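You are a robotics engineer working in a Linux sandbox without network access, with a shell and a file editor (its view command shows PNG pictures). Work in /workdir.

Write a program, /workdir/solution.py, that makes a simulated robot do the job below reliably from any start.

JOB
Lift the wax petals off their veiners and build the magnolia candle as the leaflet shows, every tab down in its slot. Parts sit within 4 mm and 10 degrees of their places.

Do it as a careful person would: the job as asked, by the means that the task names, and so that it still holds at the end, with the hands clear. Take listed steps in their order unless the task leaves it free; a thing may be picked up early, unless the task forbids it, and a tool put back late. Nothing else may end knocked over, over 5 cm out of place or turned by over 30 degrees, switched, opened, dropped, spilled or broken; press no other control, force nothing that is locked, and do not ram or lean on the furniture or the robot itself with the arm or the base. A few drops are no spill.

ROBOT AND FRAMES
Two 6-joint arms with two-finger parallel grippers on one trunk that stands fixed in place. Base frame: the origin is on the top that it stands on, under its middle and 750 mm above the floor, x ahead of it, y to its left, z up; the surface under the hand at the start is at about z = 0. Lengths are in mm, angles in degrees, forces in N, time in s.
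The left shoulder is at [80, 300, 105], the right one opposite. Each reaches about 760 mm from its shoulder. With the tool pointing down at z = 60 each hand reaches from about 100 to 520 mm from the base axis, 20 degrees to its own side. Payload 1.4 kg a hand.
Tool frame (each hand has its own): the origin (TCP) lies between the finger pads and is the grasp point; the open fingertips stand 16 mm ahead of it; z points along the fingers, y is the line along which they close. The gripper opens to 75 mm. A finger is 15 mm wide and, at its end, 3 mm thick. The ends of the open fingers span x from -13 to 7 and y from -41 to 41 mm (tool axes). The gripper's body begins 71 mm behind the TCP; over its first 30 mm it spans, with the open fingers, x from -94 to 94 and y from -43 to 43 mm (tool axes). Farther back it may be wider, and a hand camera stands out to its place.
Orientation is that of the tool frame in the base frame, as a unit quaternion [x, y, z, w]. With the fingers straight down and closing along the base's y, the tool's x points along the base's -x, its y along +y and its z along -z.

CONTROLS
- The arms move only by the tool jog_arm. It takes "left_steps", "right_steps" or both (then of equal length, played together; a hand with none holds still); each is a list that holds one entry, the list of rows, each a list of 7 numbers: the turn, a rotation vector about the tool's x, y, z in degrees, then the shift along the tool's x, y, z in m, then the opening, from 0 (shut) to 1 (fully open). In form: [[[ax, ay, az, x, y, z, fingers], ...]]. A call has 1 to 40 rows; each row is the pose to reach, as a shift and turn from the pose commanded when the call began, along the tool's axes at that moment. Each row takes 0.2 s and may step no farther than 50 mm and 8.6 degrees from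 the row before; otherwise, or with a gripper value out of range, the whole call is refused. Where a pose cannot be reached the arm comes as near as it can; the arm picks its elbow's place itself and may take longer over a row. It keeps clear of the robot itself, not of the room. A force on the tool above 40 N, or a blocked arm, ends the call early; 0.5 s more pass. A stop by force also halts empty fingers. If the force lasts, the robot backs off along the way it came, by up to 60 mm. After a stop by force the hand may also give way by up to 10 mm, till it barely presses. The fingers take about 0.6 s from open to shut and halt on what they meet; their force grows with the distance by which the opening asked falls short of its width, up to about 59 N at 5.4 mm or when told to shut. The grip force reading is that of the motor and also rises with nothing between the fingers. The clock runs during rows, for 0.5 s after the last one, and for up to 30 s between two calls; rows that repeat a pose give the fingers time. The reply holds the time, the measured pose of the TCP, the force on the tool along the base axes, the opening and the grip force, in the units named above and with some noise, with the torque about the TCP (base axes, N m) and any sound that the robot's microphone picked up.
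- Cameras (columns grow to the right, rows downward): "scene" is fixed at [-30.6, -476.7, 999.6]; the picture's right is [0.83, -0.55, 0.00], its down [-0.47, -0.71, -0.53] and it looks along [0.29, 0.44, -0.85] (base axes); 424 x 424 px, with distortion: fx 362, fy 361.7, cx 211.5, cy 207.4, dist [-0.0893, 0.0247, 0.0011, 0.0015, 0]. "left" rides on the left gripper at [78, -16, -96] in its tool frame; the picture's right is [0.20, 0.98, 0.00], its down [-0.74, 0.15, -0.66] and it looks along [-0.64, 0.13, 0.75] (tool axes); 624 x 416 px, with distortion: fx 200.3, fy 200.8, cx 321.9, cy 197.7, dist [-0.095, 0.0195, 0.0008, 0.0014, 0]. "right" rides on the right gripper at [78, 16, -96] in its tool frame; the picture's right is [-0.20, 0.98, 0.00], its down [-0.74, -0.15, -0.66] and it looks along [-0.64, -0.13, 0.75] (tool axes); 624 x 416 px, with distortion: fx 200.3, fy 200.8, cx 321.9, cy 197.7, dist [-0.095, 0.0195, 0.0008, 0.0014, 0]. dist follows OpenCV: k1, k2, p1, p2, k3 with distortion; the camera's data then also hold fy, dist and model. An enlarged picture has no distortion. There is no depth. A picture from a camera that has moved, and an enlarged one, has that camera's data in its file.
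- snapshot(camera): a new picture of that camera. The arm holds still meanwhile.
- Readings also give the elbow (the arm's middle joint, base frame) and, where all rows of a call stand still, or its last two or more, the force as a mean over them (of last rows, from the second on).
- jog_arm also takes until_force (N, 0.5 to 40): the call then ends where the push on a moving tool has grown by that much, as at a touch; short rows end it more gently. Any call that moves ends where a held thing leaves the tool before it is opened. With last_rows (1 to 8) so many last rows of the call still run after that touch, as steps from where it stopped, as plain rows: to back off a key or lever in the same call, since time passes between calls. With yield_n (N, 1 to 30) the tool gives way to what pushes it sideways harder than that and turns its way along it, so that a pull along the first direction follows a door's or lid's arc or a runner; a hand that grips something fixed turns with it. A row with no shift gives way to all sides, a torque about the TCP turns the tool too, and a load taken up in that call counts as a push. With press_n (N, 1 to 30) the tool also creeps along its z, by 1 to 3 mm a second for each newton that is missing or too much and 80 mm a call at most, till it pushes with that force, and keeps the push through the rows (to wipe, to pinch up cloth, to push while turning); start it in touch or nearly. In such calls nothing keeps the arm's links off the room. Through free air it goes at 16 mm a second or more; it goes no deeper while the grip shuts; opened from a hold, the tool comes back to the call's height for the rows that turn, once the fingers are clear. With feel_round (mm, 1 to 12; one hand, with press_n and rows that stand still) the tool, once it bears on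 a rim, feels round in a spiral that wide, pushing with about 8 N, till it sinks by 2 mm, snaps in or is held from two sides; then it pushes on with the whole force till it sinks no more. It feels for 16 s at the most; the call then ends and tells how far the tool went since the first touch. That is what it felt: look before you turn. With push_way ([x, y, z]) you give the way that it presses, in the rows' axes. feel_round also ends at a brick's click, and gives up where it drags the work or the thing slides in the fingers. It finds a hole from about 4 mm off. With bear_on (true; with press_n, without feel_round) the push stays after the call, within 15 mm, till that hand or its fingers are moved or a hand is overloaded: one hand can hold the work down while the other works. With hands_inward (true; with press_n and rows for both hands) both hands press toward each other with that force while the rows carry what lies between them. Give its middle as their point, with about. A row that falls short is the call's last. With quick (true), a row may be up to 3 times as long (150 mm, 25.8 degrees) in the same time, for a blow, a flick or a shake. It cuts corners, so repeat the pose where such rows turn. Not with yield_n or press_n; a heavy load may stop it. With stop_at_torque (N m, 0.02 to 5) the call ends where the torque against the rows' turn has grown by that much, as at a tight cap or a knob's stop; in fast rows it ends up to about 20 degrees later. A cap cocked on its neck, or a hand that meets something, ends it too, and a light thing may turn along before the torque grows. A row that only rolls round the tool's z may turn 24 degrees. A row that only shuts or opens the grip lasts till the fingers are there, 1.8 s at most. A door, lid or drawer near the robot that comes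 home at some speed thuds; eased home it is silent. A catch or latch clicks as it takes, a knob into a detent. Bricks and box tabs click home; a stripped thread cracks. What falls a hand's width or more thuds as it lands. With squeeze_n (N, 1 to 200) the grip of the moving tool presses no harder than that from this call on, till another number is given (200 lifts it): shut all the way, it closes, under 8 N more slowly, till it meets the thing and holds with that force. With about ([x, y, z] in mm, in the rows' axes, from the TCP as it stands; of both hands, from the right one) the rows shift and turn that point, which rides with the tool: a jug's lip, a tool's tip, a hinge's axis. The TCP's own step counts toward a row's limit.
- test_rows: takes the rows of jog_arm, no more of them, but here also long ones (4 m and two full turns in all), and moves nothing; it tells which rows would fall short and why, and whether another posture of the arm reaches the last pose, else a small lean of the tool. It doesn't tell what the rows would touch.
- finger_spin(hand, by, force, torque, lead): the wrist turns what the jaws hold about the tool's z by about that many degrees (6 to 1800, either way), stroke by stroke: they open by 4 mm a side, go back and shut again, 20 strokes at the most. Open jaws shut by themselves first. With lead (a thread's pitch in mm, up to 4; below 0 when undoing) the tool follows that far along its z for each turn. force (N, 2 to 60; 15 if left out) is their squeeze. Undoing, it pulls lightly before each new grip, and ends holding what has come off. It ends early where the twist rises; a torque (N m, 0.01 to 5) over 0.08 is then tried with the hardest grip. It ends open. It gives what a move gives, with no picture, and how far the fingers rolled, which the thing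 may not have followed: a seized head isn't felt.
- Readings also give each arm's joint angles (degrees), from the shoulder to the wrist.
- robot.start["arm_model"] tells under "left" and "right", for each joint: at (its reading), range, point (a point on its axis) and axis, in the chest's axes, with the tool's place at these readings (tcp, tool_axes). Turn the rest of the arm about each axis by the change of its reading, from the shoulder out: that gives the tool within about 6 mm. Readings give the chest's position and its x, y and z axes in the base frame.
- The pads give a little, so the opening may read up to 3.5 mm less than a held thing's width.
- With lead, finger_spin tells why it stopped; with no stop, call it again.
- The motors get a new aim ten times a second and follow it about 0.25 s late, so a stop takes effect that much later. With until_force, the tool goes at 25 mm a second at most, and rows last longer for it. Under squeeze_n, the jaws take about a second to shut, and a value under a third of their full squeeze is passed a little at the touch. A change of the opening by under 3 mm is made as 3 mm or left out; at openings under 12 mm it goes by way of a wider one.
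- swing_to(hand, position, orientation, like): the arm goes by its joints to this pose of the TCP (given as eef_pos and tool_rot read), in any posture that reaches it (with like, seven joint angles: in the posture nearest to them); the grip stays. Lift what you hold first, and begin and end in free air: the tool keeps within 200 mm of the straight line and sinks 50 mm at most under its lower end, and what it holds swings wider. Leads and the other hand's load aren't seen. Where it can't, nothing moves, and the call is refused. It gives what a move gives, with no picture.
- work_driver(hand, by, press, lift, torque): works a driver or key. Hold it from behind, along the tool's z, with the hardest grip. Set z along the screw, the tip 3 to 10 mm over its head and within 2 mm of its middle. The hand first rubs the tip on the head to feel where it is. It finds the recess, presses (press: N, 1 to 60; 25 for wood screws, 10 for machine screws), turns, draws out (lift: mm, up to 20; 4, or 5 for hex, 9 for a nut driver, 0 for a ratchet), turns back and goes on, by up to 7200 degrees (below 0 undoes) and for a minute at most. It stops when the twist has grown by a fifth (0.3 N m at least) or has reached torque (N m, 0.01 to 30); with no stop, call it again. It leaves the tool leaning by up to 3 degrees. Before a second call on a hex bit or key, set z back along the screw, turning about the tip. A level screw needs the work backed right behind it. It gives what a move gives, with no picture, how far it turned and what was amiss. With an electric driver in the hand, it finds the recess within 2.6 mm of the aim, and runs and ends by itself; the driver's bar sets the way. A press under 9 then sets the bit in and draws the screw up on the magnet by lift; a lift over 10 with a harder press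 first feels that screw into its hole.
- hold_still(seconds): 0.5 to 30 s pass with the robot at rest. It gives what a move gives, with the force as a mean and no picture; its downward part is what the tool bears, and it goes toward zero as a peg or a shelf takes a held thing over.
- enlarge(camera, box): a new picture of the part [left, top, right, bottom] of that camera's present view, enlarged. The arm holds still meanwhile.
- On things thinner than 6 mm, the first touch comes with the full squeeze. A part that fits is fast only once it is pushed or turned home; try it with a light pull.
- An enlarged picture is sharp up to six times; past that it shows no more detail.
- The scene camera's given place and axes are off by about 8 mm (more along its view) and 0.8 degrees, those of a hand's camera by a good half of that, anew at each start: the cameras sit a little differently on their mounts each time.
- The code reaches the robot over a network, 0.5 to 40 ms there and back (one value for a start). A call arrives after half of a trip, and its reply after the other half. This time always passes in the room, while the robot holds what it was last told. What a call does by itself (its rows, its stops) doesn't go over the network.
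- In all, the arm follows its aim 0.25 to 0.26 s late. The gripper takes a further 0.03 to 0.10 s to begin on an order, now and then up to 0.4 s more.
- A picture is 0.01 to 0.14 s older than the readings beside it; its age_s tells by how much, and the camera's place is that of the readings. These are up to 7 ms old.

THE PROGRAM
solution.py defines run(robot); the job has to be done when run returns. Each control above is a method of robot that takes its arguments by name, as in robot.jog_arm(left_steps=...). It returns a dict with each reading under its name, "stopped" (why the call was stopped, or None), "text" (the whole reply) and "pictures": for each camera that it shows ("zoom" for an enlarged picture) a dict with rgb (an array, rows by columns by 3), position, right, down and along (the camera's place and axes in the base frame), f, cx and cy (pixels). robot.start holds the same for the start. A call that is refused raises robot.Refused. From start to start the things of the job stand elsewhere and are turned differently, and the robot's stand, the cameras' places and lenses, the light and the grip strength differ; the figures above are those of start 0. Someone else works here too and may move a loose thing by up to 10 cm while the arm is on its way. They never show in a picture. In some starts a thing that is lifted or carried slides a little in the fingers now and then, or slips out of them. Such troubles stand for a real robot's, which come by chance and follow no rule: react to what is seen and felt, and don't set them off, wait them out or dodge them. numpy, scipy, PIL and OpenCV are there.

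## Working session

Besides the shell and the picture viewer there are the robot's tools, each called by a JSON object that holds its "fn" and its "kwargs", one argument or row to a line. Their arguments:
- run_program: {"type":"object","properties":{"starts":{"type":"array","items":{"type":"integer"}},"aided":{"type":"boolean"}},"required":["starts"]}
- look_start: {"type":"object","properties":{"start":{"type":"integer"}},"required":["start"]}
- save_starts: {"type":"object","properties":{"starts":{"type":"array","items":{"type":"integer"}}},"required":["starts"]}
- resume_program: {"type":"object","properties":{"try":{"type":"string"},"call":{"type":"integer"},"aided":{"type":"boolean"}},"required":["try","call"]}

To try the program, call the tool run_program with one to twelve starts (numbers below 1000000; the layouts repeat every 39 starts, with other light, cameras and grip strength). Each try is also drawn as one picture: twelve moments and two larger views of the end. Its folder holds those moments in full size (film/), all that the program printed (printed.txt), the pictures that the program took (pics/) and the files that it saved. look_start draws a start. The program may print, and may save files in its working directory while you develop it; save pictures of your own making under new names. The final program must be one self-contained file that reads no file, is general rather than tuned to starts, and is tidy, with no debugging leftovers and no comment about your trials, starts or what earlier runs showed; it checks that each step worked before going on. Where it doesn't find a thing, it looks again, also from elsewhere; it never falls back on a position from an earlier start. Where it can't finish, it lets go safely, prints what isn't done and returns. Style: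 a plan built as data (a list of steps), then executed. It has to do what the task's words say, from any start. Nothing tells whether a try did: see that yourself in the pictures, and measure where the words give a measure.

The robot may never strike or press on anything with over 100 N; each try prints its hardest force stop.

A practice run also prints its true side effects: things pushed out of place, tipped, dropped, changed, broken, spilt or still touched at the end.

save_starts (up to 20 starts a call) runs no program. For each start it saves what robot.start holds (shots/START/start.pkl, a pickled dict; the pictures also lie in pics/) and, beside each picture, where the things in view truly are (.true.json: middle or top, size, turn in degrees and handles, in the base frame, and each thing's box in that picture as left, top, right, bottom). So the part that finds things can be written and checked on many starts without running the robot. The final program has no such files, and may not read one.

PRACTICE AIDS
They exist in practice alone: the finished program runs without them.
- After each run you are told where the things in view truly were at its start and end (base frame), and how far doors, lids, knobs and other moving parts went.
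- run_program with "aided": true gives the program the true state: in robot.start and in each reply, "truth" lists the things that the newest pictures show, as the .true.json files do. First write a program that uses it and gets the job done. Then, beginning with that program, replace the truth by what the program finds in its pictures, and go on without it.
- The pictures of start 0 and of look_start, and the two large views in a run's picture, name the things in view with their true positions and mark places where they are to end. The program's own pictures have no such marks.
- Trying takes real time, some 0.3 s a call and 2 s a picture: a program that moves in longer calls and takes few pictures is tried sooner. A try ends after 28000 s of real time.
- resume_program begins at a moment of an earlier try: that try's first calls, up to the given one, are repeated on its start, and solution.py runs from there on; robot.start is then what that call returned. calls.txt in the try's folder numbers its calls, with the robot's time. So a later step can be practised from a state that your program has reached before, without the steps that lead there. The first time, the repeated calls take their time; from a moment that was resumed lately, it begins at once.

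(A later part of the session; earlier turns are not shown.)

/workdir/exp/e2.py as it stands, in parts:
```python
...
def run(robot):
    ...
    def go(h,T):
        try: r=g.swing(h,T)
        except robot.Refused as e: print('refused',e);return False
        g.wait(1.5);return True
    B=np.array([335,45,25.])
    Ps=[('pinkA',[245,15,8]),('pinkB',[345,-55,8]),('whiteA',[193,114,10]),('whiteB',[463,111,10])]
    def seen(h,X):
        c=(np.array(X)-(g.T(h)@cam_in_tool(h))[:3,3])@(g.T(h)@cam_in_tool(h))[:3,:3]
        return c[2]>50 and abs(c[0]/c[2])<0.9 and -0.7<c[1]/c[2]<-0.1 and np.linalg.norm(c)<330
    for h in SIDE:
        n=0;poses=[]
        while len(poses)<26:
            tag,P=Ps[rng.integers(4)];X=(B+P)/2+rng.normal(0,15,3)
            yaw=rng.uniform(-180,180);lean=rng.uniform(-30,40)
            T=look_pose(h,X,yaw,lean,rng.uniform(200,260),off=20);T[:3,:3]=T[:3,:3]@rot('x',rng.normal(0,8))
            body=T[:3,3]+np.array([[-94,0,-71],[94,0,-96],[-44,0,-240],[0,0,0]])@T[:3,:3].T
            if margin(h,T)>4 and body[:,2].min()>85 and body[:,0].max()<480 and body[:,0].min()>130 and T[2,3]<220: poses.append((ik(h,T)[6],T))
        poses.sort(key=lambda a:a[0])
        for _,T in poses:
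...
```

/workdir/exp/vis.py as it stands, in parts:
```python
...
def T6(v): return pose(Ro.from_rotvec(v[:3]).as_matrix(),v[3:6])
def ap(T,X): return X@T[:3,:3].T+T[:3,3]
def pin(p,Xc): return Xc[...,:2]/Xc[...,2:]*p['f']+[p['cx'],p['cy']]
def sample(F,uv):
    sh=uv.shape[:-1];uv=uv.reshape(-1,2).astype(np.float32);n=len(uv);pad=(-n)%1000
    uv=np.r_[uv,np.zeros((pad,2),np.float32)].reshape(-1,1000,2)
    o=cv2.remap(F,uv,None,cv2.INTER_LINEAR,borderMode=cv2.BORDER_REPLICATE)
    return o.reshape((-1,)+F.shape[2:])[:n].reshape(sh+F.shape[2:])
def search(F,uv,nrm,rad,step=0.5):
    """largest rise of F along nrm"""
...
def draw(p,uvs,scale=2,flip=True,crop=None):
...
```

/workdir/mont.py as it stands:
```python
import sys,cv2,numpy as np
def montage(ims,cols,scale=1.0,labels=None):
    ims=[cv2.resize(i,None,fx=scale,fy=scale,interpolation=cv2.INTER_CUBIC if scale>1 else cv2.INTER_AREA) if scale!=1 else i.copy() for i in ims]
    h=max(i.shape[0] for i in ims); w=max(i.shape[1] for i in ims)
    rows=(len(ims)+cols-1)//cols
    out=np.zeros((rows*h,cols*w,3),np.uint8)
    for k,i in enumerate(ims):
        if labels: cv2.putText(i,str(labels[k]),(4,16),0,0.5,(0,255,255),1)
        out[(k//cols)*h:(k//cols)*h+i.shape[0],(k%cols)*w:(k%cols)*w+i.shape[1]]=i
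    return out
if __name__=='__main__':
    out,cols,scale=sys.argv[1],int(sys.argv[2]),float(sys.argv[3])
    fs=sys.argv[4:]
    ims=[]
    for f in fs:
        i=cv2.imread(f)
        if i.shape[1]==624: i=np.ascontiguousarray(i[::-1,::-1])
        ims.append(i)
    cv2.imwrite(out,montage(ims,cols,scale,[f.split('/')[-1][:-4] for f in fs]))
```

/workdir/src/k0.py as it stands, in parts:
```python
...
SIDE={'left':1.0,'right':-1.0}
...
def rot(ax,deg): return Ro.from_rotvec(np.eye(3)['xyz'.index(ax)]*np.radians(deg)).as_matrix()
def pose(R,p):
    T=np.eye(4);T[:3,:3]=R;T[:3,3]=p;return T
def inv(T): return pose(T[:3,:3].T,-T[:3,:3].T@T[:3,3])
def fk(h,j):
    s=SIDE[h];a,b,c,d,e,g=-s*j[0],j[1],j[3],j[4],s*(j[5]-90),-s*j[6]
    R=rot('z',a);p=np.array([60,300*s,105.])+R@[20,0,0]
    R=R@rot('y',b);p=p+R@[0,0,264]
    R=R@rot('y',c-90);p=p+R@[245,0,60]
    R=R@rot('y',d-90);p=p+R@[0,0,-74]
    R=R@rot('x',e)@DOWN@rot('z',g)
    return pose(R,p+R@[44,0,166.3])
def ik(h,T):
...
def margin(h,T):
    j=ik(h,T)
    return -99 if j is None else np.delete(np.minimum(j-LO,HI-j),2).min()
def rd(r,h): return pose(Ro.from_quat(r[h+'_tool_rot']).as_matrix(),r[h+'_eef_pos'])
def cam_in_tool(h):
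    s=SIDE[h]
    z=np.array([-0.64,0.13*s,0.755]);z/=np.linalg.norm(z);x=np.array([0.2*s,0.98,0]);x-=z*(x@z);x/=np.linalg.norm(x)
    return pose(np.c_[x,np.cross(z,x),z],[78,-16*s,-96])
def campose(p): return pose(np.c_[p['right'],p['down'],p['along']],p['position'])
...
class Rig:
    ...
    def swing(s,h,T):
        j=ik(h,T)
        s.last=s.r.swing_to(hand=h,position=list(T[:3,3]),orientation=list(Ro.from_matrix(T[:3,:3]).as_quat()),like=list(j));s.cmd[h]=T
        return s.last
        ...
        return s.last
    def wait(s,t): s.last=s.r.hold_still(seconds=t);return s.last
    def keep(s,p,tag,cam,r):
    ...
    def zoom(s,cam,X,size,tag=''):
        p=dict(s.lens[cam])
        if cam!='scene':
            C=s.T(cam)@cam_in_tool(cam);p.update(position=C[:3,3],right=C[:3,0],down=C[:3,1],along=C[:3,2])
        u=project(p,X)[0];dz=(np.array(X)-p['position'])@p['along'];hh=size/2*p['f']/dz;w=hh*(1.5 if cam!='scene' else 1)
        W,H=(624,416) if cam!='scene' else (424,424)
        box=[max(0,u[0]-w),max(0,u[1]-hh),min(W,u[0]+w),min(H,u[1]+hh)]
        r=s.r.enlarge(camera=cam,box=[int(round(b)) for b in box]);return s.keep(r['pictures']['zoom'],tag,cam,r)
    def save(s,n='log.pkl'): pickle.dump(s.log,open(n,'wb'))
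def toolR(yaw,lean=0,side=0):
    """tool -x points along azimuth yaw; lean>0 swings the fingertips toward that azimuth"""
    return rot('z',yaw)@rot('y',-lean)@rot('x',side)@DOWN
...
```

```bash
cd /workdir; python3 - <<'E'
s=open('src/k0.py').read()
s=s.replace("    def wait(s,t)","""    def move(s,h,T,hold=0,step=30,turn=7):
        j0=ik(h,s.cmd[h]);j1=ik(h,T);n=1
        while True:
            Ts=[fk(h,j0+(j1-j0)*k/n) for k in range(n+1)];D=[inv(a)@b for a,b in zip(Ts,Ts[1:])]
            if max(np.linalg.norm(d[:3,3]) for d in D)<step and max(np.degrees(Ro.from_matrix(d[:3,:3]).magnitude()) for d in D)<turn: break
            n+=1
        Ts=Ts[1:]+[T]*hold
        while Ts:
            part,Ts=Ts[:22],Ts[22:];rows=[]
            for P in part:
                D=inv(s.cmd[h])@P;rows.append([*map(float,Ro.from_matrix(D[:3,:3]).as_rotvec(degrees=True)),*map(float,D[:3,3]/1000),s.grip[h]])
            s.last=s.r.jog_arm(**{h+'_steps':[rows]});s.cmd[h]=part[-1]
            extra=[l for l in s.last['text'].split('\\n') if not l.startswith(('left_','right_','time_s','chest','left joints','right joints'))]
            if extra or s.last['stopped']: print('NOTE',h,s.last['stopped'],extra,j1)
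        return s.last
    def wait(s,t)""")
s=s.replace("r=s.r.enlarge(camera=cam,box=[int(round(b)) for b in box])","""
        if box[2]-box[0]<20 or box[3]-box[1]<20: print('no view',tag);return
        r=s.r.enlarge(camera=cam,box=[int(round(b)) for b in box])""").replace("        \n","")
s=s.replace("rd={k:v","cmd=s.cmd.get(cam),rd={k:v")
open('src/k0.py','w').write(s)
s=open('exp/e2.py').read()
s=s.replace("""        try: r=g.swing(h,T)
        except robot.Refused as e: print('refused',e);return False
        g.wait(1.5);return True""","""        if np.linalg.norm(ik(h,T)-ik(h,g.cmd[h]))>50:
            U=g.cmd[h].copy();U[2,3]+=50
            if margin(h,U)>0: g.move(h,U)
        g.move(h,T,hold=5);return True""")
s=s.replace("        n=0;poses=[]","        g.swing(h,pose(toolR(0),[370,300*SIDE[h],160]));poses=[]")
open('exp/e2.py','w').write(s)
E
cat src/k0.py exp/e2.py > solution.py; python3 -c "import solution"
```

```text
(no output)
```

{"fn": "run_program", "kwargs": {
  "starts": [0,39]
}}

```text
start 0: the program ran to its end; ended at 268 s after 399 calls; force stops 0; side effects: none; picture: runs/006_start0/film.png
truly, at the start (base frame, mm): large white petal middle [193.0, 114.0, 2.0], turned 24.0 degrees; large white petal middle [171.0, 290.0, 5.0], turned 96.0 degrees; large white petal middle [296.0, 485.0, 2.0], turned -126.0 degrees; large white petal middle [479.0, 293.0, 2.0], turned 84.0 degrees; large white petal middle [463.0, 111.0, 2.0], turned 150.0 degrees; small pink petal middle [456.0, -45.0, 2.0], turned -165.0 degrees; small pink petal middle [242.0, 24.0, 2.0], turned 12.0 degrees; small pink petal middle [253.0, -343.0, 2.0], turned 84.0 degrees; small pink petal middle [338.0, -51.0, 2.0], turned 81.0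 degrees; small pink petal middle [153.0, -120.0, 2.0], turned 80.0 degrees; yellow candle heart middle [501.0, -409.0, 26.0], turned 30.0 degrees; peg block middle [395.0, -325.0, 8.0], turned -90.0 degrees; large casting veiner middle [399.0, 330.0, 19.0], turned 0.0 degrees; large casting veiner middle [399.0, 245.0, 19.0], turned 0.0 degrees; small casting veiner middle [392.0, -240.0, 22.0], turned 0.0 degrees; small casting veiner middle [267.0, -295.0, 22.0], turned 0.0 degrees
truly, at the end (base frame, mm): large white petal middle [193.0, 114.0, 2.0], turned 24.0 degrees; large white petal middle [171.0, 290.0, 5.0], turned 96.0 degrees; large white petal middle [296.0, 485.0, 2.0], turned -126.0 degrees; large white petal middle [479.0, 293.0, 2.0], turned 84.0 degrees; large white petal middle [463.0, 111.0, 2.0], turned 150.0 degrees; small pink petal middle [456.0, -45.0, 2.0], turned -165.0 degrees; small pink petal middle [242.0, 24.0, 2.0], turned 12.0 degrees; small pink petal middle [253.0, -343.0, 2.0], turned 84.0 degrees; small pink petal middle [338.0, -51.0, 2.0], turned 81.0 degrees; small pink petal middle [153.0, -120.0, 2.0], turned 80.0 degrees; yellow candle heart middle [501.0, -409.0, 26.0], turned 30.0 degrees; small casting veiner middle [392.0, -155.0, 22.0], turned 0.0 degrees; large casting veiner middle [399.0, 245.0, 19.0], turned 0.0 degrees; large casting veiner middle [274.0, 215.0, 19.0], turned 0.0 degrees; small casting veiner middle [267.0, -125.0, 22.0], turned 0.0 degrees; large casting veiner middle [399.0, 330.0, 19.0], turned 0.0 degrees
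NOTE left None ['left hand out of reach, approached as far as the arm can: row 8 (row 8: joint 4 at its end (1 is at the shoulder); short by 24.0 mm and 5.0 degrees)'] [-0.   11.75  0.   74.28 93.97 90.    0.  ]
NOTE right None ['right hand out of reach, approached as far as the arm can: row 6 (row 6: joint 4 at its end (1 is at the shoulder); short by 18.0 mm and 2.0 degrees)'] [ 0.   11.75  0.   74.28 93.97 90.   -0.  ]

start 39: the program ran to its end; ended at 267 s after 399 calls; force stops 0; side effects: none; picture: runs/006_start39/film.png
truly, at the start (base frame, mm): large white petal middle [193.0, 114.0, 2.0], turned 24.0 degrees; large white petal middle [171.0, 290.0, 5.0], turned 96.0 degrees; large white petal middle [296.0, 485.0, 2.0], turned -126.0 degrees; large white petal middle [479.0, 293.0, 2.0], turned 84.0 degrees; large white petal middle [463.0, 111.0, 2.0], turned 150.0 degrees; small pink petal middle [456.0, -45.0, 2.0], turned -165.0 degrees; small pink petal middle [242.0, 24.0, 2.0], turned 12.0 degrees; small pink petal middle [253.0, -343.0, 2.0], turned 84.0 degrees; small pink petal middle [338.0, -51.0, 2.0], turned 81.0 degrees; small pink petal middle [153.0, -120.0, 2.0], turned 80.0 degrees; yellow candle heart middle [501.0, -409.0, 26.0], turned 30.0 degrees; peg block middle [395.0, -325.0, 8.0], turned -90.0 degrees; large casting veiner middle [399.0, 330.0, 19.0], turned 0.0 degrees; large casting veiner middle [399.0, 245.0, 19.0], turned 0.0 degrees; small casting veiner middle [392.0, -240.0, 22.0], turned 0.0 degrees; small casting veiner middle [267.0, -295.0, 22.0], turned 0.0 degrees
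truly, at the end (base frame, mm): large white petal middle [193.0, 114.0, 2.0], turned 24.0 degrees; large white petal middle [171.0, 290.0, 5.0], turned 96.0 degrees; large white petal middle [296.0, 485.0, 2.0], turned -126.0 degrees; large white petal middle [479.0, 293.0, 2.0], turned 84.0 degrees; large white petal middle [463.0, 111.0, 2.0], turned 150.0 degrees; small pink petal middle [456.0, -45.0, 2.0], turned -165.0 degrees; small pink petal middle [242.0, 24.0, 2.0], turned 12.0 degrees; small pink petal middle [253.0, -343.0, 2.0], turned 84.0 degrees; small pink petal middle [338.0, -51.0, 2.0], turned 81.0 degrees; small pink petal middle [153.0, -120.0, 2.0], turned 80.0 degrees; yellow candle heart middle [501.0, -409.0, 26.0], turned 30.0 degrees; small casting veiner middle [392.0, -155.0, 22.0], turned 0.0 degrees; large casting veiner middle [399.0, 245.0, 19.0], turned 0.0 degrees; large casting veiner middle [274.0, 215.0, 19.0], turned 0.0 degrees; small casting veiner middle [267.0, -125.0, 22.0], turned 0.0 degrees; large casting veiner middle [399.0, 330.0, 19.0], turned 0.0 degrees
NOTE left None ['left hand out of reach, approached as far as the arm can: row 8 (row 8: joint 4 at its end (1 is at the shoulder); short by 24.0 mm and 5.0 degrees)'] [-0.   11.75  0.   74.28 93.97 90.    0.  ]
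NOTE right None ['right hand out of reach, approached as far as the arm can: row 6 (row 6: joint 4 at its end (1 is at the shoulder); short by 9.0 mm and 1.0 degrees)'] [ 0.   11.75  0.   74.28 93.97 90.   -0.  ]
```

```bash
cd /workdir; cat > exp/base0.py <<'E'
from vis import *
SL=[]
for k in range(5):
    SL.append(pose(rot('z',72*k),rot('z',72*k)@[32,0,28]));SL.append(pose(rot('z',72*k+36),rot('z',72*k+36)@[18,0,36]))
X=[];N=[]
for S in SL:
    for n,h,t,l in(([1,0,0],2.22,[0,1,0],5.32),([-1,0,0],2.22,[0,1,0],5.32),([0,1,0],5.32,[1,0,0],2.22),([0,-1,0],5.32,[1,0,0],2.22)):
        n=np.array(n,float);t=np.array(t,float)
        for u in ([-.7,-.35,0,.35,.7] if n[0] else [-.4,.4]):
            X.append(ap(S,n*h+t*u*l-[0,0,1.22]));N.append(S[:3,:3]@n)
SX=np.array(X);SN=np.array(N);a=np.radians(np.arange(0,360,4));RN=np.c_[np.cos(a),np.sin(a),0*a]
def bmodel(eye):
    v=eye-SX;vis=((-SN+[0,0,1])*v).sum(1)/np.linalg.norm(v,axis=1)/1.414
    X=[SX,SX+1.22*SN+[0,0,1.22]];N=[SN,SN];K=[0,1];V=[vis>0.3,(vis>0.3)|(vis<0)];n=RN
    for R,z,f,k in((40.12,28,1.3,2),(62,14,2.2,3)):
        c=n*(R-f)+[0,0,z-f];v=eye-c;v/=np.linalg.norm(v,axis=1)[:,None];vr=(v*n).sum(1);m=(n*v[:,2:]-vr[:,None]*[0,0,1]);m/=np.linalg.norm(m,axis=1)[:,None]
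        X.append(c+f*m);N.append(n);K.append(k);V.append(vr<-0.05)
        if k==2: X.append(n*R+[0,0,14]);N.append(n);K.append(k);V.append(vr>0.1)
    K=np.concatenate([[k]*len(x) for k,x in zip(K,X)]);V=np.concatenate(V)
    return np.concatenate(X)[V],np.concatenate(N)[V],K[V]
def bfeats(p):
    I=cv2.GaussianBlur(p['rgb'].astype(np.float32),(0,0),0.5);g=np.log(I[...,1]+10);b=np.log((I[...,2]+10)/(I[...,1]+10))
    return [g,g,b,-b]
def jac(p,T,X,nr):
    c=ap(T,X);g=np.c_[nr,-(nr*c[:,:2]).sum(1)/c[:,2]]*p['f']/c[:,2:];g=g@T[:3,:3]
    return np.c_[np.cross(X,g),g]
def fitbase(p,T):
    F=bfeats(p);g=F[0];k=p['f']/T[2,3]
    D=cv2.GaussianBlur(g,(0,0),4*k)-cv2.GaussianBlur(g,(0,0),k);best=(-9,)
    D=D*(cv2.GaussianBlur((F[2]<-0.27).astype(np.float32),(0,0),2.5*k)>0.5)
    sh=np.stack(np.meshgrid(*[np.arange(-35,36,1.)*k]*2),-1).reshape(-1,1,2)
    for yaw in range(-8,9,2):
      for sc in(0.92,0.96,1,1.04,1.08):
        Tt=T@pose(rot('z',yaw),[0,0,0]);Tt[:3,3]*=sc
        uv=pin(p,ap(Tt,np.array([S[:3,3] for S in SL]+[[0,0,36]])));s=sample(D,uv+sh).mean(1);i=s.argmax()
        if s[i]>best[0]: best=(s[i],Tt,sh[i,0],yaw,sc)
    Tt=best[1];c=ap(Tt,np.array([0,0,32.]));c2=c/c[2]+np.r_[best[2]/p['f'],0]
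    T=pose(Ro.align_vectors([c2/np.linalg.norm(c2)],[c/np.linalg.norm(c)])[0].as_matrix(),[0,0,0])@Tt
    for it,rad in enumerate([8,6,5,4,3,2,2,1.5,1.5]):
        X,N,K=bmodel(inv(T)[:3,3]);uv=pin(p,ap(T,X));t=pin(p,ap(T,X+0.1*np.cross([0,0,1],N)))-uv;nr=t[:,::-1]*[1,-1];nr/=np.linalg.norm(nr,axis=1)[:,None];nr*=np.sign((nr*(pin(p,ap(T,X+0.1*N))-uv)).sum(1))[:,None]
        d=np.zeros(len(X));w=d.copy()
        for k in range(4):
            m=K==k;d[m],w[m]=search(F[k],uv[m],nr[m],rad)
        ok=(w>np.array([0.06,0.02,0.03,0.015])[K])&((K!=1)|(it>4));J=jac(p,T,X,nr)[ok];d=d[ok];v=np.zeros(6)
        for k in range(6):
            r=d-J@v;w=1/(1+(r/max(0.3,rad/5))**2);v=np.linalg.solve(J.T@(J*w[:,None])+np.eye(6)*1e-3,J.T@(w*d))
        T=T@T6(v)
    return T,(abs(r)<0.4).sum()/len(X)
if __name__=='__main__':
  for run in sys.argv[1:]:
    L=pickle.load(open(run+'/log.pkl','rb'));W=pose(rot('z',-108),[335,45,0]);q=[]
    for e in L:
        if e['tag'] in('base','small'):
            e['T'],e['q']=fitbase(e['pic'],inv(campose(e['pic']))@W);q.append(e['q'])
    print(np.round(q,2));pickle.dump(L,open(run+'/log2.pkl','wb'))
E
time python3 exp/base0.py runs/006_start0 runs/006_start39
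cat > exp/small.py <<'E'
from vis import *
L=pickle.load(open('runs/006_start0/log2.pkl','rb'));W=pose(rot('z',-108),[335,45,0])
h='left';S=[e for e in L if e['tag']=='small' and e['cam']==h]
t0=None
for e in S:
    Tr=rd(e['rd'],h);Ttrue=W@inv(e['T'])@inv(cam_in_tool(h))
    if t0 is None: t0=(e['cmd'],Tr,Ttrue)
    print('cmd',e['cmd'][:3,3]-t0[0][:3,3],'rd',Tr[:3,3]-t0[0][:3,3],'true-rd',Ttrue[:3,3]-t0[2][:3,3]-Tr[:3,3]+t0[1][:3,3],'dj',np.delete(np.array(e['rd'][h+'_joint angles'])-ik(h,e['cmd']),2))
E
python3 exp/small.py
```

```text
[0.81 0.79 0.76 0.69 0.79 0.83 0.83 0.66 0.81 0.78 0.75 0.8  0.83 0.88 0.82 0.7  0.78 0.69 0.71 0.77 0.77 0.79 0.81 0.78 0.68 0.8  0.78 0.76 0.8  0.79 0.78 0.78 0.77
 0.79 0.78 0.78 0.75 0.79 0.77 0.76 0.79 0.79 0.78 0.77 0.78 0.79 0.8  0.78 0.77 0.76 0.79 0.79 0.81 0.79 0.79 0.79 0.79 0.79 0.76 0.77 0.79 0.78 0.78 0.77 0.8  0.8
 0.77 0.78 0.75 0.59 0.74 0.79 0.72 0.7  0.72 0.67 0.76 0.72 0.74 0.62 0.71 0.71 0.74 0.68 0.71 0.71 0.77 0.75 0.75 0.63 0.79 0.68 0.72 0.75 0.76 0.75 0.73 0.73 0.75
 0.73 0.74 0.74 0.74 0.74 0.77 0.73 0.72 0.74 0.72 0.73 0.74 0.75 0.71 0.75 0.76 0.74 0.77 0.71 0.75 0.74 0.72 0.74 0.73 0.74 0.74 0.74 0.74 0.73 0.73 0.74 0.77 0.74
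 0.76 0.73 0.72 0.74 0.74 0.72]
[0.77 0.79 0.7  0.62 0.77 0.82 0.82 0.63 0.86 0.76 0.78 0.82 0.79 0.83 0.77 0.67 0.77 0.66 0.72 0.76 0.75 0.79 0.76 0.73 0.65 0.81 0.8  0.8  0.77 0.79 0.78 0.8  0.79
 0.8  0.8  0.79 0.8  0.8  0.79 0.81 0.78 0.81 0.8  0.8  0.81 0.8  0.81 0.8  0.79 0.79 0.8  0.79 0.8  0.81 0.78 0.79 0.77 0.77 0.77 0.81 0.79 0.8  0.78 0.79 0.77 0.78
 0.79 0.8  0.79 0.57 0.73 0.78 0.67 0.61 0.63 0.6  0.66 0.65 0.68 0.57 0.62 0.65 0.68 0.63 0.63 0.67 0.69 0.65 0.67 0.59 0.71 0.61 0.68 0.68 0.7  0.66 0.69 0.66 0.7
 0.72 0.67 0.69 0.67 0.66 0.68 0.68 0.68 0.64 0.68 0.7  0.7  0.64 0.68 0.69 0.66 0.69 0.66 0.68 0.63 0.68 0.67 0.66 0.66 0.64 0.65 0.68 0.65 0.7  0.63 0.66 0.66 0.69
 0.65 0.69 0.67 0.69 0.66 0.69]
cmd [0. 0. 0.] rd [-5.02  5.38  1.12] true-rd [0. 0. 0.] dj [-0.4  -0.87  0.87  0.79 -0.54  0.77]
cmd [1. 0. 0.] rd [-4.82  5.28  1.22] true-rd [-0.05 -0.02 -0.04] dj [-0.3  -0.94  1.1   0.73 -0.52  0.77]
cmd [2. 0. 0.] rd [-3.92  4.68  1.32] true-rd [-0.2   0.06 -0.27] dj [-0.29 -1.01  1.13  0.67 -0.5   0.67]
cmd [3. 0. 0.] rd [-3.82  4.58  1.42] true-rd [-0.19  0.03 -0.27] dj [-0.19 -1.18  1.25  0.61 -0.48  0.78]
cmd [4. 0. 0.] rd [-2.72  4.28  1.12] true-rd [-0.4  -0.2  -0.07] dj [-0.09 -1.14  1.28  0.55 -0.46  0.68]
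cmd [6. 0. 0.] rd [-0.52  3.38  1.22] true-rd [-0.75 -0.76 -0.08] dj [ 0.02 -1.08  1.24  0.43 -0.43  0.68]
cmd [8. 0. 0.] rd [1.28 3.08 1.22] true-rd [-1.31 -1.31  0.04] dj [ 0.12 -1.22  1.31  0.3  -0.39  0.68]
cmd [7. 0. 0.] rd [1.48 2.28 1.32] true-rd [-1.1  -0.84  0.01] dj [ 0.02 -0.95  0.98  0.36 -0.41  0.58]
cmd [6. 0. 0.] rd [1.38 2.08 1.42] true-rd [-0.91 -0.67 -0.05] dj [-0.08 -0.78  0.74  0.43 -0.43  0.48]
cmd [5. 0. 0.] rd [1.28 1.98 1.42] true-rd [-0.77 -0.61 -0.04] dj [-0.08 -0.61  0.51  0.49 -0.45  0.38]
cmd [4. 0. 0.] rd [0.78 1.48 1.62] true-rd [-0.27 -0.12 -0.22] dj [-0.09 -0.44  0.28  0.55 -0.46  0.28]
cmd [2. 0. 0.] rd [0.68 1.18 1.62] true-rd [-0.02  0.08 -0.29] dj [-0.29 -0.11 -0.17  0.57 -0.5   0.07]
cmd [0. 0. 0.] rd [0.68 0.78 1.72] true-rd [ 0.24  0.15 -0.44] dj [-0.4   0.13 -0.63  0.59 -0.54 -0.13]
cmd [-2.  0.  0.] rd [-1.02  1.08  0.02] true-rd [ 0.26  0.06 -0.59] dj [-0.41  0.46 -0.57  0.61 -0.57 -0.24]
cmd [0. 0. 0.] rd [-0.92  1.18 -0.08] true-rd [ 0.14 -0.02 -0.45] dj [-0.3   0.13 -0.13  0.49 -0.54 -0.13]
cmd [0. 1. 0.] rd [-0.82  1.38 -0.08] true-rd [ 0.   -0.27 -0.47] dj [-0.19  0.28 -0.33  0.55 -0.52 -0.02]
cmd [0. 2. 0.] rd [-0.42  1.78 -0.48] true-rd [-0.47 -0.63 -0.16] dj [-0.17  0.43 -0.54  0.6  -0.5   0.09]
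cmd [0. 3. 0.] rd [-0.32  1.98 -0.38] true-rd [-0.63 -0.78 -0.29] dj [-0.06  0.59 -0.75  0.65 -0.48  0.2 ]
cmd [0. 4. 0.] rd [-1.32  2.88 -1.68] true-rd [-0.52 -0.89 -0.34] dj [ 0.05  0.74 -0.65  0.6  -0.46  0.31]
cmd [0. 6. 0.] rd [-1.42  3.88 -2.38] true-rd [-0.89 -1.39 -0.54] dj [ 0.18  1.04 -0.76  0.7  -0.42  0.54]
cmd [0. 8. 0.] rd [-2.22  5.28 -4.68] true-rd [-1.3  -1.61 -0.32] dj [ 0.31  1.24 -0.66  0.6  -0.38  0.67]
cmd [0. 7. 0.] rd [-2.32  5.28 -4.68] true-rd [-1.2  -1.51 -0.35] dj [ 0.2   1.09 -0.46  0.55 -0.4   0.55]
cmd [0. 6. 0.] rd [-2.42  5.18 -4.68] true-rd [-1.1  -1.34 -0.34] dj [ 0.08  0.94 -0.26  0.5  -0.42  0.44]
cmd [0. 5. 0.] rd [-2.62  4.88 -4.68] true-rd [-0.91 -1.02 -0.29] dj [ 0.07  0.79 -0.05  0.45 -0.44  0.33]
cmd [0. 4. 0.] rd [-2.72  4.48 -4.48] true-rd [-0.76 -0.59 -0.43] dj [-0.05  0.64  0.15  0.4  -0.46  0.21]
cmd [0. 2. 0.] rd [-3.42  3.88 -4.28] true-rd [-0.03 -0.04 -0.55] dj [-0.07  0.43  0.46  0.3  -0.5  -0.01]
cmd [0. 0. 0.] rd [-3.52  3.68 -4.18] true-rd [ 0.11  0.05 -0.68] dj [-0.3   0.13  0.87  0.19 -0.54 -0.13]
cmd [ 0. -2.  0.] rd [-2.62  2.78 -3.28] true-rd [ 0.    0.19 -0.44] dj [-0.42 -0.18  1.09  0.09 -0.57 -0.35]
cmd [0. 0. 0.] rd [-2.62  2.68 -3.18] true-rd [ 0.07  0.19 -0.46] dj [-0.2   0.13  0.57  0.19 -0.54 -0.13]
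cmd [0. 0. 1.] rd [-2.62  2.68 -2.98] true-rd [ 0.09  0.03 -0.57] dj [-0.2   0.14  0.79 -0.03 -0.54 -0.13]
cmd [0. 0. 2.] rd [-2.42  2.68 -2.88] true-rd [-0.04 -0.   -0.53] dj [-0.3   0.14  1.   -0.15 -0.54 -0.13]
cmd [0. 0. 3.] rd [-2.22  2.58 -2.58] true-rd [ 0.01 -0.17 -0.47] dj [-0.3   0.15  1.12 -0.38 -0.54 -0.13]
cmd [0. 0. 4.] rd [-2.12  2.48 -2.38] true-rd [-0.02 -0.13 -0.57] dj [-0.3   0.16  1.34 -0.6  -0.54 -0.13]
cmd [0. 0. 6.] rd [-1.12  1.58  0.52] true-rd [-0.14 -0.07 -0.59] dj [-0.3   0.17  1.08 -0.65 -0.44 -0.13]
cmd [0. 0. 8.] rd [-1.52  1.68  1.52] true-rd [ 0.02  0.01 -0.79] dj [-0.2   0.18  1.32 -0.81 -0.44 -0.13]
cmd [0. 0. 7.] rd [-1.42  1.58  1.52] true-rd [-0.03  0.04 -0.61] dj [-0.2   0.17  1.1  -0.58 -0.44 -0.13]
cmd [0. 0. 6.] rd [-1.42  1.48  1.62] true-rd [ 0.07  0.03 -0.62] dj [-0.2   0.17  0.88 -0.45 -0.44 -0.13]
cmd [0. 0. 5.] rd [-1.42  1.38  1.72] true-rd [ 0.06  0.06 -0.7 ] dj [-0.2   0.17  0.66 -0.23 -0.44 -0.13]
cmd [0. 0. 4.] rd [-1.42  1.38  1.72] true-rd [ 0.04  0.03 -0.65] dj [-0.2   0.16  0.44 -0.   -0.44 -0.13]
cmd [0. 0. 2.] rd [-1.42  1.28  1.72] true-rd [ 0.06  0.1  -0.61] dj [-0.2   0.14  0.    0.45 -0.44 -0.13]
cmd [0. 0. 0.] rd [-0.42  0.48  1.32] true-rd [-0.04  0.03 -0.3 ] dj [-0.2   0.03 -0.43  0.59 -0.44 -0.13]
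cmd [ 0.  0. -2.] rd [ 0.28 -0.52  0.82] true-rd [ 0.32  0.12 -0.29] dj [-0.2   0.1  -0.75  0.64 -0.44 -0.13]
cmd [0. 0. 0.] rd [ 0.28 -0.52  0.82] true-rd [ 0.24  0.1  -0.33] dj [-0.2   0.13 -0.33  0.19 -0.44 -0.13]
real	0m17.961s
user	0m17.082s
sys	0m0.996s
```

```bash
cd /workdir; cat > exp/armerr.py <<'E'
from vis import *
def torques(h,j):
    # gravity moments (arbitrary units) at joints 2,4,5,6,7 from point masses
    def pts(j):
        T=fk(h,j);s=SIDE[h];b=np.radians(j[1]);c=np.radians(j[1]+j[3]-90)
        ze=264*np.cos(b);zw=ze-245*np.sin(c)+60*np.cos(c)
        return 1.3*ze*0.8+1.0*(ze+zw)/2+0.7*zw+0.4*(T@[-44,0,-166,1])[2]+0.8*(T@[-40,0,-95,1])[2]
    g=np.array([(pts(j+np.eye(7)[i]*0.01)-pts(j))/np.radians(0.01) for i in range(7)])*9.81e-3
    return g
for run in sys.argv[1:]:
  L=pickle.load(open(run+'/log2.pkl','rb'))
  for h in SIDE:
    S=[e for e in L if e['tag']=='base' and e['cam']==h]
    for e in S:
        e['j']=np.array(e['rd'][h+'_joint angles']);e['sg']=np.sign(e['j']-ik(h,e['cmd']))*(abs(e['j']-ik(h,e['cmd']))>0.1);e['tq']=torques(h,e['j'])
        e['Cn']=inv(fk(h,e['j']))@campose(e['pic'])
    Cn=cam_in_tool(h)
    print(run,h,'nominal cam',np.mean([e['Cn'][:3,3] for e in S],0),np.mean([Ro.from_matrix((inv(Cn)@e['Cn'])[:3,:3]).as_rotvec(degrees=True) for e in S],0),np.std([e['Cn'][:3,3] for e in S],0))
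    idx=[0,1,3,4,5,6]
    for mode in range(4):
        def res(v):
            W=pose(rot('z',-108),[335,45,0]);r=[]
            for e in S:
                j=e['j'].copy();j[idx]+=v[:6]+v[12:18]*e['tq'][idx]*(mode>=1)+v[18:24]*e['sg'][idx]*(mode>=2)+v[24:30]*(j[idx]-[0,20,90,70,90,0])/100*(mode>=3)
                B=inv(W)@fk(h,j)@Cn@T6(np.r_[np.radians(v[6:9]),v[9:12]])@e['T']
                r+=[*(ap(B,np.array([0,0,30.]))-[0,0,30]),*(Ro.from_matrix(B[:3,:3]).as_rotvec(degrees=True)*3)]
            return np.r_[r,v*0.05]
        s=least_squares(res,np.zeros(30));r=s.fun[:-30].reshape(-1,6);v=s.x
        print(' mode',mode,'rms',r.std(0)/[1,1,1,3,3,3],'off',v[:6],'cam',v[6:12])
        if mode>=2: print('     compl',v[12:18],'play',v[18:24],'gain',v[24:])
E
python3 exp/armerr.py runs/006_start0 runs/006_start39
```

```text
runs/006_start0 left nominal cam [ 78.38 -16.52 -95.87] [-0.15  0.14 -0.04] [0.45 0.2  0.2 ]
 mode 0 rms [0.98 0.76 1.08 0.15 0.14 0.22] off [-1.23 -0.18  0.98 -0.31 -2.4   0.87] cam [ 0.05  0.01  0.71 -0.75  1.53  0.31]
 mode 1 rms [0.98 0.63 1.03 0.12 0.14 0.22] off [-1.24 -0.49  1.22 -0.11 -2.37  0.85] cam [-0.01 -0.02  0.66 -0.73  0.41  1.4 ]
 mode 2 rms [0.35 0.67 1.03 0.11 0.13 0.1 ] off [-1.24 -0.56  0.68 -0.17 -2.41  0.9 ] cam [ 0.    0.03  0.71 -0.76  1.05  0.96]
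     compl [-0.   -0.05 -0.02 -0.38 -0.15 -9.36] play [ 0.16  0.02 -0.02  0.02  0.1   0.09] gain [0. 0. 0. 0. 0. 0.]
 mode 3 rms [0.41 0.54 0.97 0.11 0.12 0.12] off [-1.5   1.52 -0.92 -0.2  -2.36  0.78] cam [ 0.19  0.07  0.7  -0.68  0.95  0.8 ]
     compl [ 0.    0.18 -0.28 -0.18 -6.39 -7.69] play [ 0.2   0.02 -0.04  0.05  0.11 -0.01] gain [ 0.63  3.8  -0.08  0.34  6.02 -0.1 ]
runs/006_start0 right nominal cam [ 78.18  15.92 -96.85] [-0.24 -0.19  0.14] [0.43 0.4  0.24]
 mode 0 rms [1.56 1.26 1.89 0.3  0.36 0.2 ] off [ 1.39 -1.69  2.84 -4.45  0.31  2.24] cam [-0.09  0.38 -0.15  1.1   0.02 -2.48]
 mode 1 rms [1.37 1.11 0.65 0.2  0.43 0.2 ] off [ 1.4  -3.62  3.85 -4.26  0.28  2.18] cam [ 0.03  0.31 -0.12  1.06 -1.72 -0.27]
 mode 2 rms [1.4  0.78 0.67 0.19 0.42 0.14] off [ 1.41 -3.57  4.05 -4.47  0.32  2.19] cam [ 0.04  0.33 -0.1   1.08 -1.03 -0.84]
     compl [ 0.   -0.15  0.17 -0.34 -1.5  -2.99] play [ 0.12  0.1   0.09 -0.    0.04 -0.  ] gain [0. 0. 0. 0. 0. 0.]
 mode 3 rms [1.15 0.78 0.62 0.19 0.37 0.18] off [ 0.67 -3.81  2.85 -4.17  0.4   2.03] cam [ 0.07  0.26 -0.04  0.93 -2.3   0.19]
     compl [ 0.   -0.16  0.02  0.01 -1.7  -3.9 ] play [ 0.17  0.09  0.04  0.04  0.06 -0.12] gain [ 1.54 -0.95 -1.45 -1.24  0.74 -0.1 ]
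runs/006_start39 left nominal cam [ 78.6  -16.3  -96.14] [-0.22  0.15 -0.17] [0.32 0.38 0.22]
 mode 0 rms [1.06 0.75 1.06 0.17 0.14 0.22] off [-1.24 -0.16  0.92 -0.25 -2.39 -0.87] cam [-0.29  0.46 -0.99  0.48  2.41  6.23]
 mode 1 rms [1.06 0.64 1.04 0.14 0.14 0.23] off [-1.25 -0.35  1.37 -0.06 -2.35 -0.87] cam [-0.34  0.43 -1.03  0.5   1.33  7.24]
 mode 2 rms [0.44 0.67 0.98 0.12 0.13 0.1 ] off [-1.24 -0.54  0.81 -0.14 -2.39 -0.81] cam [-0.32  0.5  -0.98  0.45  2.09  6.76]
     compl [ 0.   -0.05  0.01 -0.35  0.17 -8.97] play [ 0.16  0.05 -0.03  0.02  0.16  0.13] gain [0. 0. 0. 0. 0. 0.]
 mode 3 rms [0.46 0.58 0.94 0.12 0.12 0.11] off [-1.5   0.94 -0.35 -0.11 -2.34 -0.88] cam [-0.15  0.54 -0.99  0.52  1.83  6.74]
     compl [-0.    0.11 -0.18 -0.07 -5.63 -8.25] play [ 0.2   0.05 -0.03  0.05  0.17  0.08] gain [ 0.63  2.85  0.07  0.07  5.6  -0.07]
runs/006_start39 right nominal cam [ 78.37  16.33 -96.82] [-0.16 -0.13  0.11] [0.24 0.4  0.28]
 mode 0 rms [1.53 1.33 1.91 0.31 0.35 0.19] off [ 1.37 -1.72  2.77 -4.36  0.28  1.68] cam [-0.8  -0.17 -0.31  0.57  0.33 -6.35]
 mode 1 rms [1.3  1.17 0.75 0.21 0.42 0.2 ] off [ 1.38 -3.58  4.06 -4.21  0.24  1.63] cam [-0.67 -0.23 -0.29  0.52 -1.28 -4.29]
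 mode 2 rms [1.35 1.02 0.72 0.19 0.4  0.16] off [ 1.38 -3.69  4.01 -4.35  0.29  1.63] cam [-0.65 -0.19 -0.28  0.55 -0.78 -4.65]
     compl [ 0.   -0.16  0.18 -0.29 -1.34 -8.03] play [ 0.08  0.08  0.04 -0.04  0.05 -0.02] gain [0. 0. 0. 0. 0. 0.]
 mode 3 rms [1.11 1.02 0.63 0.21 0.35 0.2 ] off [ 0.87 -5.61  4.29 -4.42  0.37  1.56] cam [-0.74 -0.24 -0.21  0.47 -1.28 -4.06]
     compl [-0.   -0.34  0.24 -0.57  2.61 -8.56] play [ 0.11  0.06 -0.04  0.01  0.07 -0.05] gain [ 1.12 -4.18 -1.69 -0.54 -3.15 -0.03]
```

```bash
cd /workdir; cat > exp/petal0.py <<'E'
from vis import *
from scipy.interpolate import CubicSpline
UK=np.array([0,.07,.15,.25,.35,.45,.55,.65,.75,.83,.9,.95,.985,1]);UU=np.r_[0,.035,.07,.11,np.arange(.15,.86,.05),.88,.91,.935,.955,.972,.985,.995]
V=np.array([-1,-.75,-.5,-.25,0,.25,.5,.75,1]);NK=len(UK)-1
def init(kind):
    u=UK[:-1]
    if kind=='white': L,th,W,cup=66,[68,45,28],23.5,5
    else: L,th,W,cup=54,[32,32,22],17.5,4
    w=W*np.interp(u,[0,.15,.35,.62,.8,.9,.95,.985],[4.7/W,.48 if kind=='white' else .36,.8 if kind=='white' else .68,1,.88,.66,.48,.27])
    return np.r_[L,th,0,1.75,4.75,12,1.2,0.6,3,2,0,0,w,cup*(w/W)**2]
def verts(P):
    L,a,b,c,c3,tx,ty,Lt,chy,chx,t0,t1,x0,z0=P[:14];w=P[14:14+NK];h=P[14+NK:]
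    uu=np.linspace(0,1,201);q=2*uu-1;th=np.radians(b+(c-a)/2*q+((a+c)/2-b)*q*q+c3*q*(q*q-1))
    cx=x0+np.r_[0,np.cumsum(np.sin((th[1:]+th[:-1])/2))]*L/200;cz=z0+np.r_[0,np.cumsum(np.cos((th[1:]+th[:-1])/2))]*L/200
    f=lambda y:np.interp(UU,uu,y);th=f(th);C=np.c_[f(cx),0*UU,f(cz)];N=np.c_[-np.cos(th),0*UU,np.sin(th)]
    sp=lambda y:CubicSpline(np.sqrt(1-UK)[::-1],np.r_[y,0][::-1])(np.sqrt(1-UU))
    w=sp(w);h=sp(h);t=t0+(t1-t0)*UU
    M=C[:,None]+N[:,None]*(h[:,None]*V**2)[...,None]+(w[:,None]*V)[...,None]*[0,1,0]
    top=M+N[:,None]*t[:,None,None]/2;bot=M-N[:,None]*t[:,None,None]/2
    blade=np.concatenate([top,bot[:,::-1]],1)
    ring=lambda x,y,z:[[-x,-y,z],[-x,y,z],[x,y,z],[x,-y,z]]
    tab=np.array([ring(tx-chx,ty-chy,-Lt),ring(tx,ty,-Lt+2.0),ring(tx,ty,-Lt*.66),ring(tx,ty,-Lt*.33),ring(tx,ty,0)])
    return np.r_[blade.reshape(-1,3),tab.reshape(-1,3)]
def tube(n,m,o):
    F=[]
    for i in range(n-1):
        for j in range(m):
            a,b,c,d=i*m+j,i*m+(j+1)%m,(i+1)*m+(j+1)%m,(i+1)*m+j;F+=[(a,b,c),(a,c,d)]
    for j in range(m//2-1):
        a,b,c,d=j,j+1,m-2-j,m-1-j;k=(n-1)*m;F+=[(a,c,b),(a,d,c),(k+a,k+b,k+c),(k+a,k+c,k+d)]
    return np.array(F)+o
FA=np.r_[tube(len(UU),18,0),tube(5,4,len(UU)*18)]
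ed={}
for i,f in enumerate(FA):
    for k in range(3): ed.setdefault(tuple(sorted((f[k],f[(k+1)%3]))),[]).append((i,f[(k+2)%3]))
EV=np.array(list(ed));EF=np.array([[a[0] for a in v] for v in ed.values()]);EO=np.array([v[0][1] for v in ed.values()])
def cr(a,b): return a[...,0]*b[...,1]-a[...,1]*b[...,0]
def sil(p,T,X,gap=5):
    uv=pin(p,ap(T,X));s=cr(uv[FA[:,1]]-uv[FA[:,0]],uv[FA[:,2]]-uv[FA[:,0]])>0;e=np.nonzero(s[EF[:,0]]!=s[EF[:,1]])[0]
    m=np.zeros(p['rgb'].shape[:2],np.uint8)
    for f in np.round(uv[FA[s]]*16).astype(np.int32): cv2.fillConvexPoly(m,f,1,8,4)
    d=uv[EV[e,1]]-uv[EV[e,0]];l=np.linalg.norm(d,axis=1);n=np.round(l/gap+0.2).astype(int);k=np.repeat(np.arange(len(e)),n);t=(np.concatenate([np.arange(i) for i in n])+.5)/n[k]
    e=e[k];nr=d[k][:,::-1]*[1,-1]/l[k,None];nr*=-np.sign(((uv[EO[e]]-uv[EV[e,0]])*nr).sum(1))[:,None]
    q=uv[EV[e,0]]+d[k]*t[:,None];ok=sample(m.astype(np.float32),q+1.6*nr)<0.3
    return EV[e][ok],t[ok],nr[ok],m
def onedge(X,ev,t): return X[ev[:,0]]*(1-t[:,None])+X[ev[:,1]]*t[:,None]
def pfeat(p):
    I=cv2.GaussianBlur(p['rgb'].astype(np.float32),(0,0),0.5);k=np.median(I[...,0]/(I[...,1]+1));
    return np.tanh((I[...,0]-min(k,0.85)*I[...,1])/30),I
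E
cat > exp/petalfit.py <<'E'
from petal0 import *
kind=sys.argv[1];P=init(kind);P0=P.copy();W=pose(rot('z',-108),[335,45,0])
truth={'pinkA':([242,24,2],12),'pinkB':([338,-51,2],81),'whiteA':([193,114,2],24),'whiteB':([463,111,2],150)}
views=[]
for run in ('runs/006_start0','runs/006_start39')[:1]:
    for e in pickle.load(open(run+'/log2.pkl','rb')):
        if e['tag']=='base': Tb=e['T']
        elif e['tag'].startswith(kind): views.append(dict(p=e['pic'],Tw=Tb@inv(W),tag=e['tag'],F=pfeat(e['pic'])))
tags=sorted({v['tag'] for v in views});print(len(views),tags)
tilt=39 if kind=='white' else 59;X=verts(P);poses={}
for t in tags:
    best=(-1,)
    vs=[v for v in views if v['tag']==t]
    for yaw in range(0,360,6):
        R=rot('z',yaw)@rot('y',tilt);Y=X@R.T;c=(Y.max(0)+Y.min(0))/2
        for d in (-4,0,4,8):
            T=pose(R,np.r_[truth[t][0][:2]-c[:2]-d*rot('z',yaw)[:2,0],-Y[:,2].min()]);sc=0
            for v in vs[:6]:
                m=sil(v['p'],v['Tw']@T,X)[3]>0;f=v['F'][0]>0.5;sc+=(m&f).sum()/(m|f).sum()
            if sc>best[0]: best=(sc,T,yaw,d)
    poses[t]=best[1];print(t,best[0],best[2:])
for v in views: v['D']=np.eye(4)
nP=len(P)
for it,rad in enumerate([25,20,15,12,10,8,6,6,5,4,4,3,3,2,2,2,2]):
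    X=verts(P);dX=np.array([(verts(P+np.eye(nP)[i]*1e-3)-X)/1e-3 for i in range(nP)])
    n=nP+6*len(tags)+6*len(views);J=[];r=[]
    for i,v in enumerate(views):
        p=v['p'];T=v['Tw']@poses[v['tag']]@v['D'];ev,t,nr,_=sil(p,T,X);x=onedge(X,ev,t);uv=pin(p,ap(T,x))
        d,w=search(-v['F'][0],uv,nr,rad);out=sample(v['F'][1],uv+(d[:,None]+3)*nr)
        ok=(w>0.1)&(out[:,1]>out[:,0]*1.1);c=ap(T,x);g=(np.c_[nr,-(nr*c[:,:2]).sum(1)/c[:,2]]*p['f']/c[:,2:])@T[:3,:3]
        j=np.zeros((len(x),n));j[:,:nP]=np.einsum('pnk,nk->np',dX[:,ev[:,0]]*(1-t[:,None])+dX[:,ev[:,1]]*t[:,None],g)
        k=nP+6*tags.index(v['tag']);j[:,k:k+6]=np.c_[np.cross(x,g),g];k=nP+6*len(tags)+6*i;j[:,k:k+6]=np.c_[np.cross(x,g),g]
        J.append(j[ok]);r.append(d[ok]);v['uv']=uv[ok];v['r']=np.median(abs(d[ok])) if ok.any() else 9
    J=np.concatenate(J);r0=np.concatenate(r)
    sig=np.r_[5,10,10,10,3,.5,.5,2,.5,.5,1,1,.5,.5,np.ones(NK)*4,np.ones(NK)*2]*(0.02 if it<2 else 2)
    A=np.diag(np.r_[1/sig**2,np.ones(6*len(tags))*1e-3,np.tile(1/np.array([.001,.001,.001,.08,.08,.08])**2,len(views))]);b=np.zeros(n);b[:nP]=(P0-P)/sig**2
    for i,v in enumerate(views):
        k=nP+6*len(tags)+6*i;b[k:k+6]=-A[k:k+6,k:k+6]@np.r_[Ro.from_matrix(v['D'][:3,:3]).as_rotvec(),v['D'][:3,3]]
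    for t in tags:
        Y=ap(poses[t],X);k=nP+6*tags.index(t)
        for sl in (slice(0,len(UU)*18),slice(len(UU)*18,None)):
            i=np.arange(len(X))[sl][Y[sl,2].argmin()];g=poses[t][2,:3];j=np.zeros(n);j[:nP]=dX[:,i]@g;j[k:k+6]=np.r_[np.cross(X[i],g),g];A+=np.outer(j,j)*2;b-=j*Y[i,2]*2
    s=np.zeros(n)
    for k in range(6):
        r=r0-J@s;w=1/(1+(r/max(0.4,rad/4))**2);s=np.linalg.solve(J.T@(J*w[:,None])+A,J.T@(w*r0)+b)
    P=P+s[:nP]
    for i,t in enumerate(tags): poses[t]=poses[t]@T6(s[nP+6*i:])
    for i,v in enumerate(views): v['D']=v['D']@T6(s[nP+6*len(tags)+6*i:])
    if it%4==0: print(rad,np.median(abs(r)))
print('L,th,c3',P[:5],'tab tx ty L chy chx',P[5:10],'t',P[10:12],'xz0',P[12:14]);print('w',P[14:14+NK]);print('h',P[14+NK:])
X=verts(P);print('box',X.min(0),X.max(0))
for a in(18,36,54,72): Y=X@rot('z',a).T;print(a,Y.max(0)-Y.min(0))
for t in tags:
    Y=ap(poses[t],X);print(t,Ro.from_matrix(poses[t][:3,:3]).as_euler('ZYX',degrees=True),poses[t][:3,3],Y[:-20,2].min(),Y[-20:,2].min(),Y[:,2].max())
print(np.array([v['r'] for v in views]))
np.save(f'exp/{kind}.npy',P)
lo=sorted(views,key=lambda v:inv(v['Tw'])[2,3]/np.linalg.norm(inv(v['Tw'])[:3,3]-poses[v['tag']][:3,3]))
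cv2.imwrite(f'v/{kind}.png',montage([draw(v['p'],[v['uv']],1.6,crop=10) for v in lo[:4]+lo[-2:]],3))
E
time python3 exp/petalfit.py white; python3 exp/petalfit.py pink
```

```text
34 ['whiteA', 'whiteB']
whiteA 4.028714216301439 (216, 8)
whiteB 2.4563994725520835 (318, 8)
25 2.3653621607929214
10 0.43685549566800225
5 0.40474721266519836
3 0.3466328520452049
2 0.16975521111264102
L,th,c3 [79.34 53.6  18.55 53.3   0.24] tab tx ty L chy chx [1.5  4.75 9.25 1.2  0.85] t [2.95 2.92] xz0 [ 0.25 -0.17]
w [-1.31  0.73 13.97 22.91 26.87 28.13 27.57 25.07 20.77 16.01 11.21  6.13  4.45]
h [18.84  0.39 -0.03  4.4   5.64  6.74  7.33  5.34  3.34  2.55  1.75  0.8   0.16]
box [-11.8  -28.13  -9.25] [40.02 28.13 68.26]
18 [50.79 54.53 77.51]
36 [44.81 48.7  77.51]
54 [48.7  44.81 77.51]
72 [54.53 50.79 77.51]
whiteA [-156.22   56.7     0.15] [235.1  132.29   5.55] 0.3993681871922101 -0.07072905416229514 24.295908079453632
whiteB [-30.33  56.73  -0.04] [423.2  133.79   5.52] 0.37170282212754024 -0.09347161586482322 24.260128800337323
[0.13 0.3  0.16 0.38 0.39 0.29 0.27 0.16 0.41 0.22 0.23 0.23 0.29 0.12 0.17 0.14 0.13 0.17 0.12 0.14 0.19 0.1  0.12 0.14 0.2  0.15 0.17 0.13 0.15 0.14 0.13 0.2  0.16
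 0.18]
66 ['pinkA', 'pinkB']
pinkA 4.095564687920037 (6, 4)
pinkB 3.367050040690926 (84, 0)
25 0.7743706103461854
10 0.10311048921542687
5 0.10078866712615941
3 0.1036633812046939
2 0.10327651504699487
L,th,c3 [60.38 12.54 43.74 25.31  1.08] tab tx ty L chy chx [ 1.84  5.07 11.06  1.18 -0.03] t [2.95 2.8 ] xz0 [-1.13 -1.84]
w [ 5.24  5.27  7.33 11.19 15.15 18.32 20.05 20.04 18.63 16.33 13.1   9.5   4.95]
h [-0.78  0.31  0.59  0.61  1.44  3.52  4.62  3.86  3.77  3.35  1.96  0.64  0.07]
box [ -2.58 -20.24 -11.06] [34.7  20.24 47.16]
18 [37.74 40.36 58.22]
36 [36.84 38.36 58.22]
54 [38.36 36.84 58.22]
72 [40.36 37.74 58.22]
pinkA [12.04 59.4   0.2 ] [218.41  19.33   6.68] 0.02756698897854104 -0.5591525030948903 11.337800317049279
pinkB [80.82 59.43 -0.09] [334.28 -74.1    6.7 ] 0.017615251240990837 -0.5314199653205538 11.321286737495598
[0.13 0.25 0.1  0.13 0.11 0.21 0.21 0.09 0.15 0.1  0.11 0.2  0.24 0.09 0.16 0.08 0.1  0.06 0.1  0.08 0.15 0.11 0.09 0.17 0.11 0.13 0.07 0.09 0.09 0.07 0.08 0.1  0.14
 0.06 0.11 0.06 0.09 0.07 0.19 0.13 0.09 0.08 0.07 0.16 0.08 0.08 0.09 0.14 0.08 0.11 0.08 0.08 0.12 0.09 0.07 0.17 0.1  0.11 0.06 0.12 0.1  0.11 0.14 0.14 0.11 0.12]
real	0m8.405s
user	0m9.454s
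sys	0m0.309s
```

```bash
cd /workdir; sed -i 's/for yaw in range(0,360,6):/for yaw in [truth[t][1]]:/; s/for d in (-4,0,4,8)/for d in (-8,-4,0,4,8)/' exp/petalfit.py; sed -i "s/66,\[68,45,28\],23.5,5/74,[68,56,45],28,5/" exp/petal0.py; python3 exp/petalfit.py white | head -14;  python3 mont.py v/a.png 1 1 v/white.png v/pink.png
```

```text
34 ['whiteA', 'whiteB']
whiteA 4.581070545077785 (24, 0)
whiteB 2.878387095447732 (150, -4)
25 1.2673671998744904
10 0.1197711823652835
5 0.11470324111271167
3 0.11276061473204001
2 0.11102714435864361
L,th,c3 [69.63 32.87 68.42 45.35  3.63] tab tx ty L chy chx [ 1.93  4.85 13.86  0.98  0.15] t [2.94 2.88] xz0 [-0.85 -1.1 ]
w [ 3.6  10.55 15.51 20.71 24.67 27.17 28.13 27.74 25.71 22.56 18.16 13.21  7.08]
h [-0.23  0.58  1.6   2.7   4.83  7.22  7.72  6.92  6.62  5.49  3.42  1.51  0.24]
box [ -2.08 -28.13 -13.86] [58.66 28.13 35.42]
18 [60.64 56.77 49.27]
36 [58.48 56.59 49.27]
```

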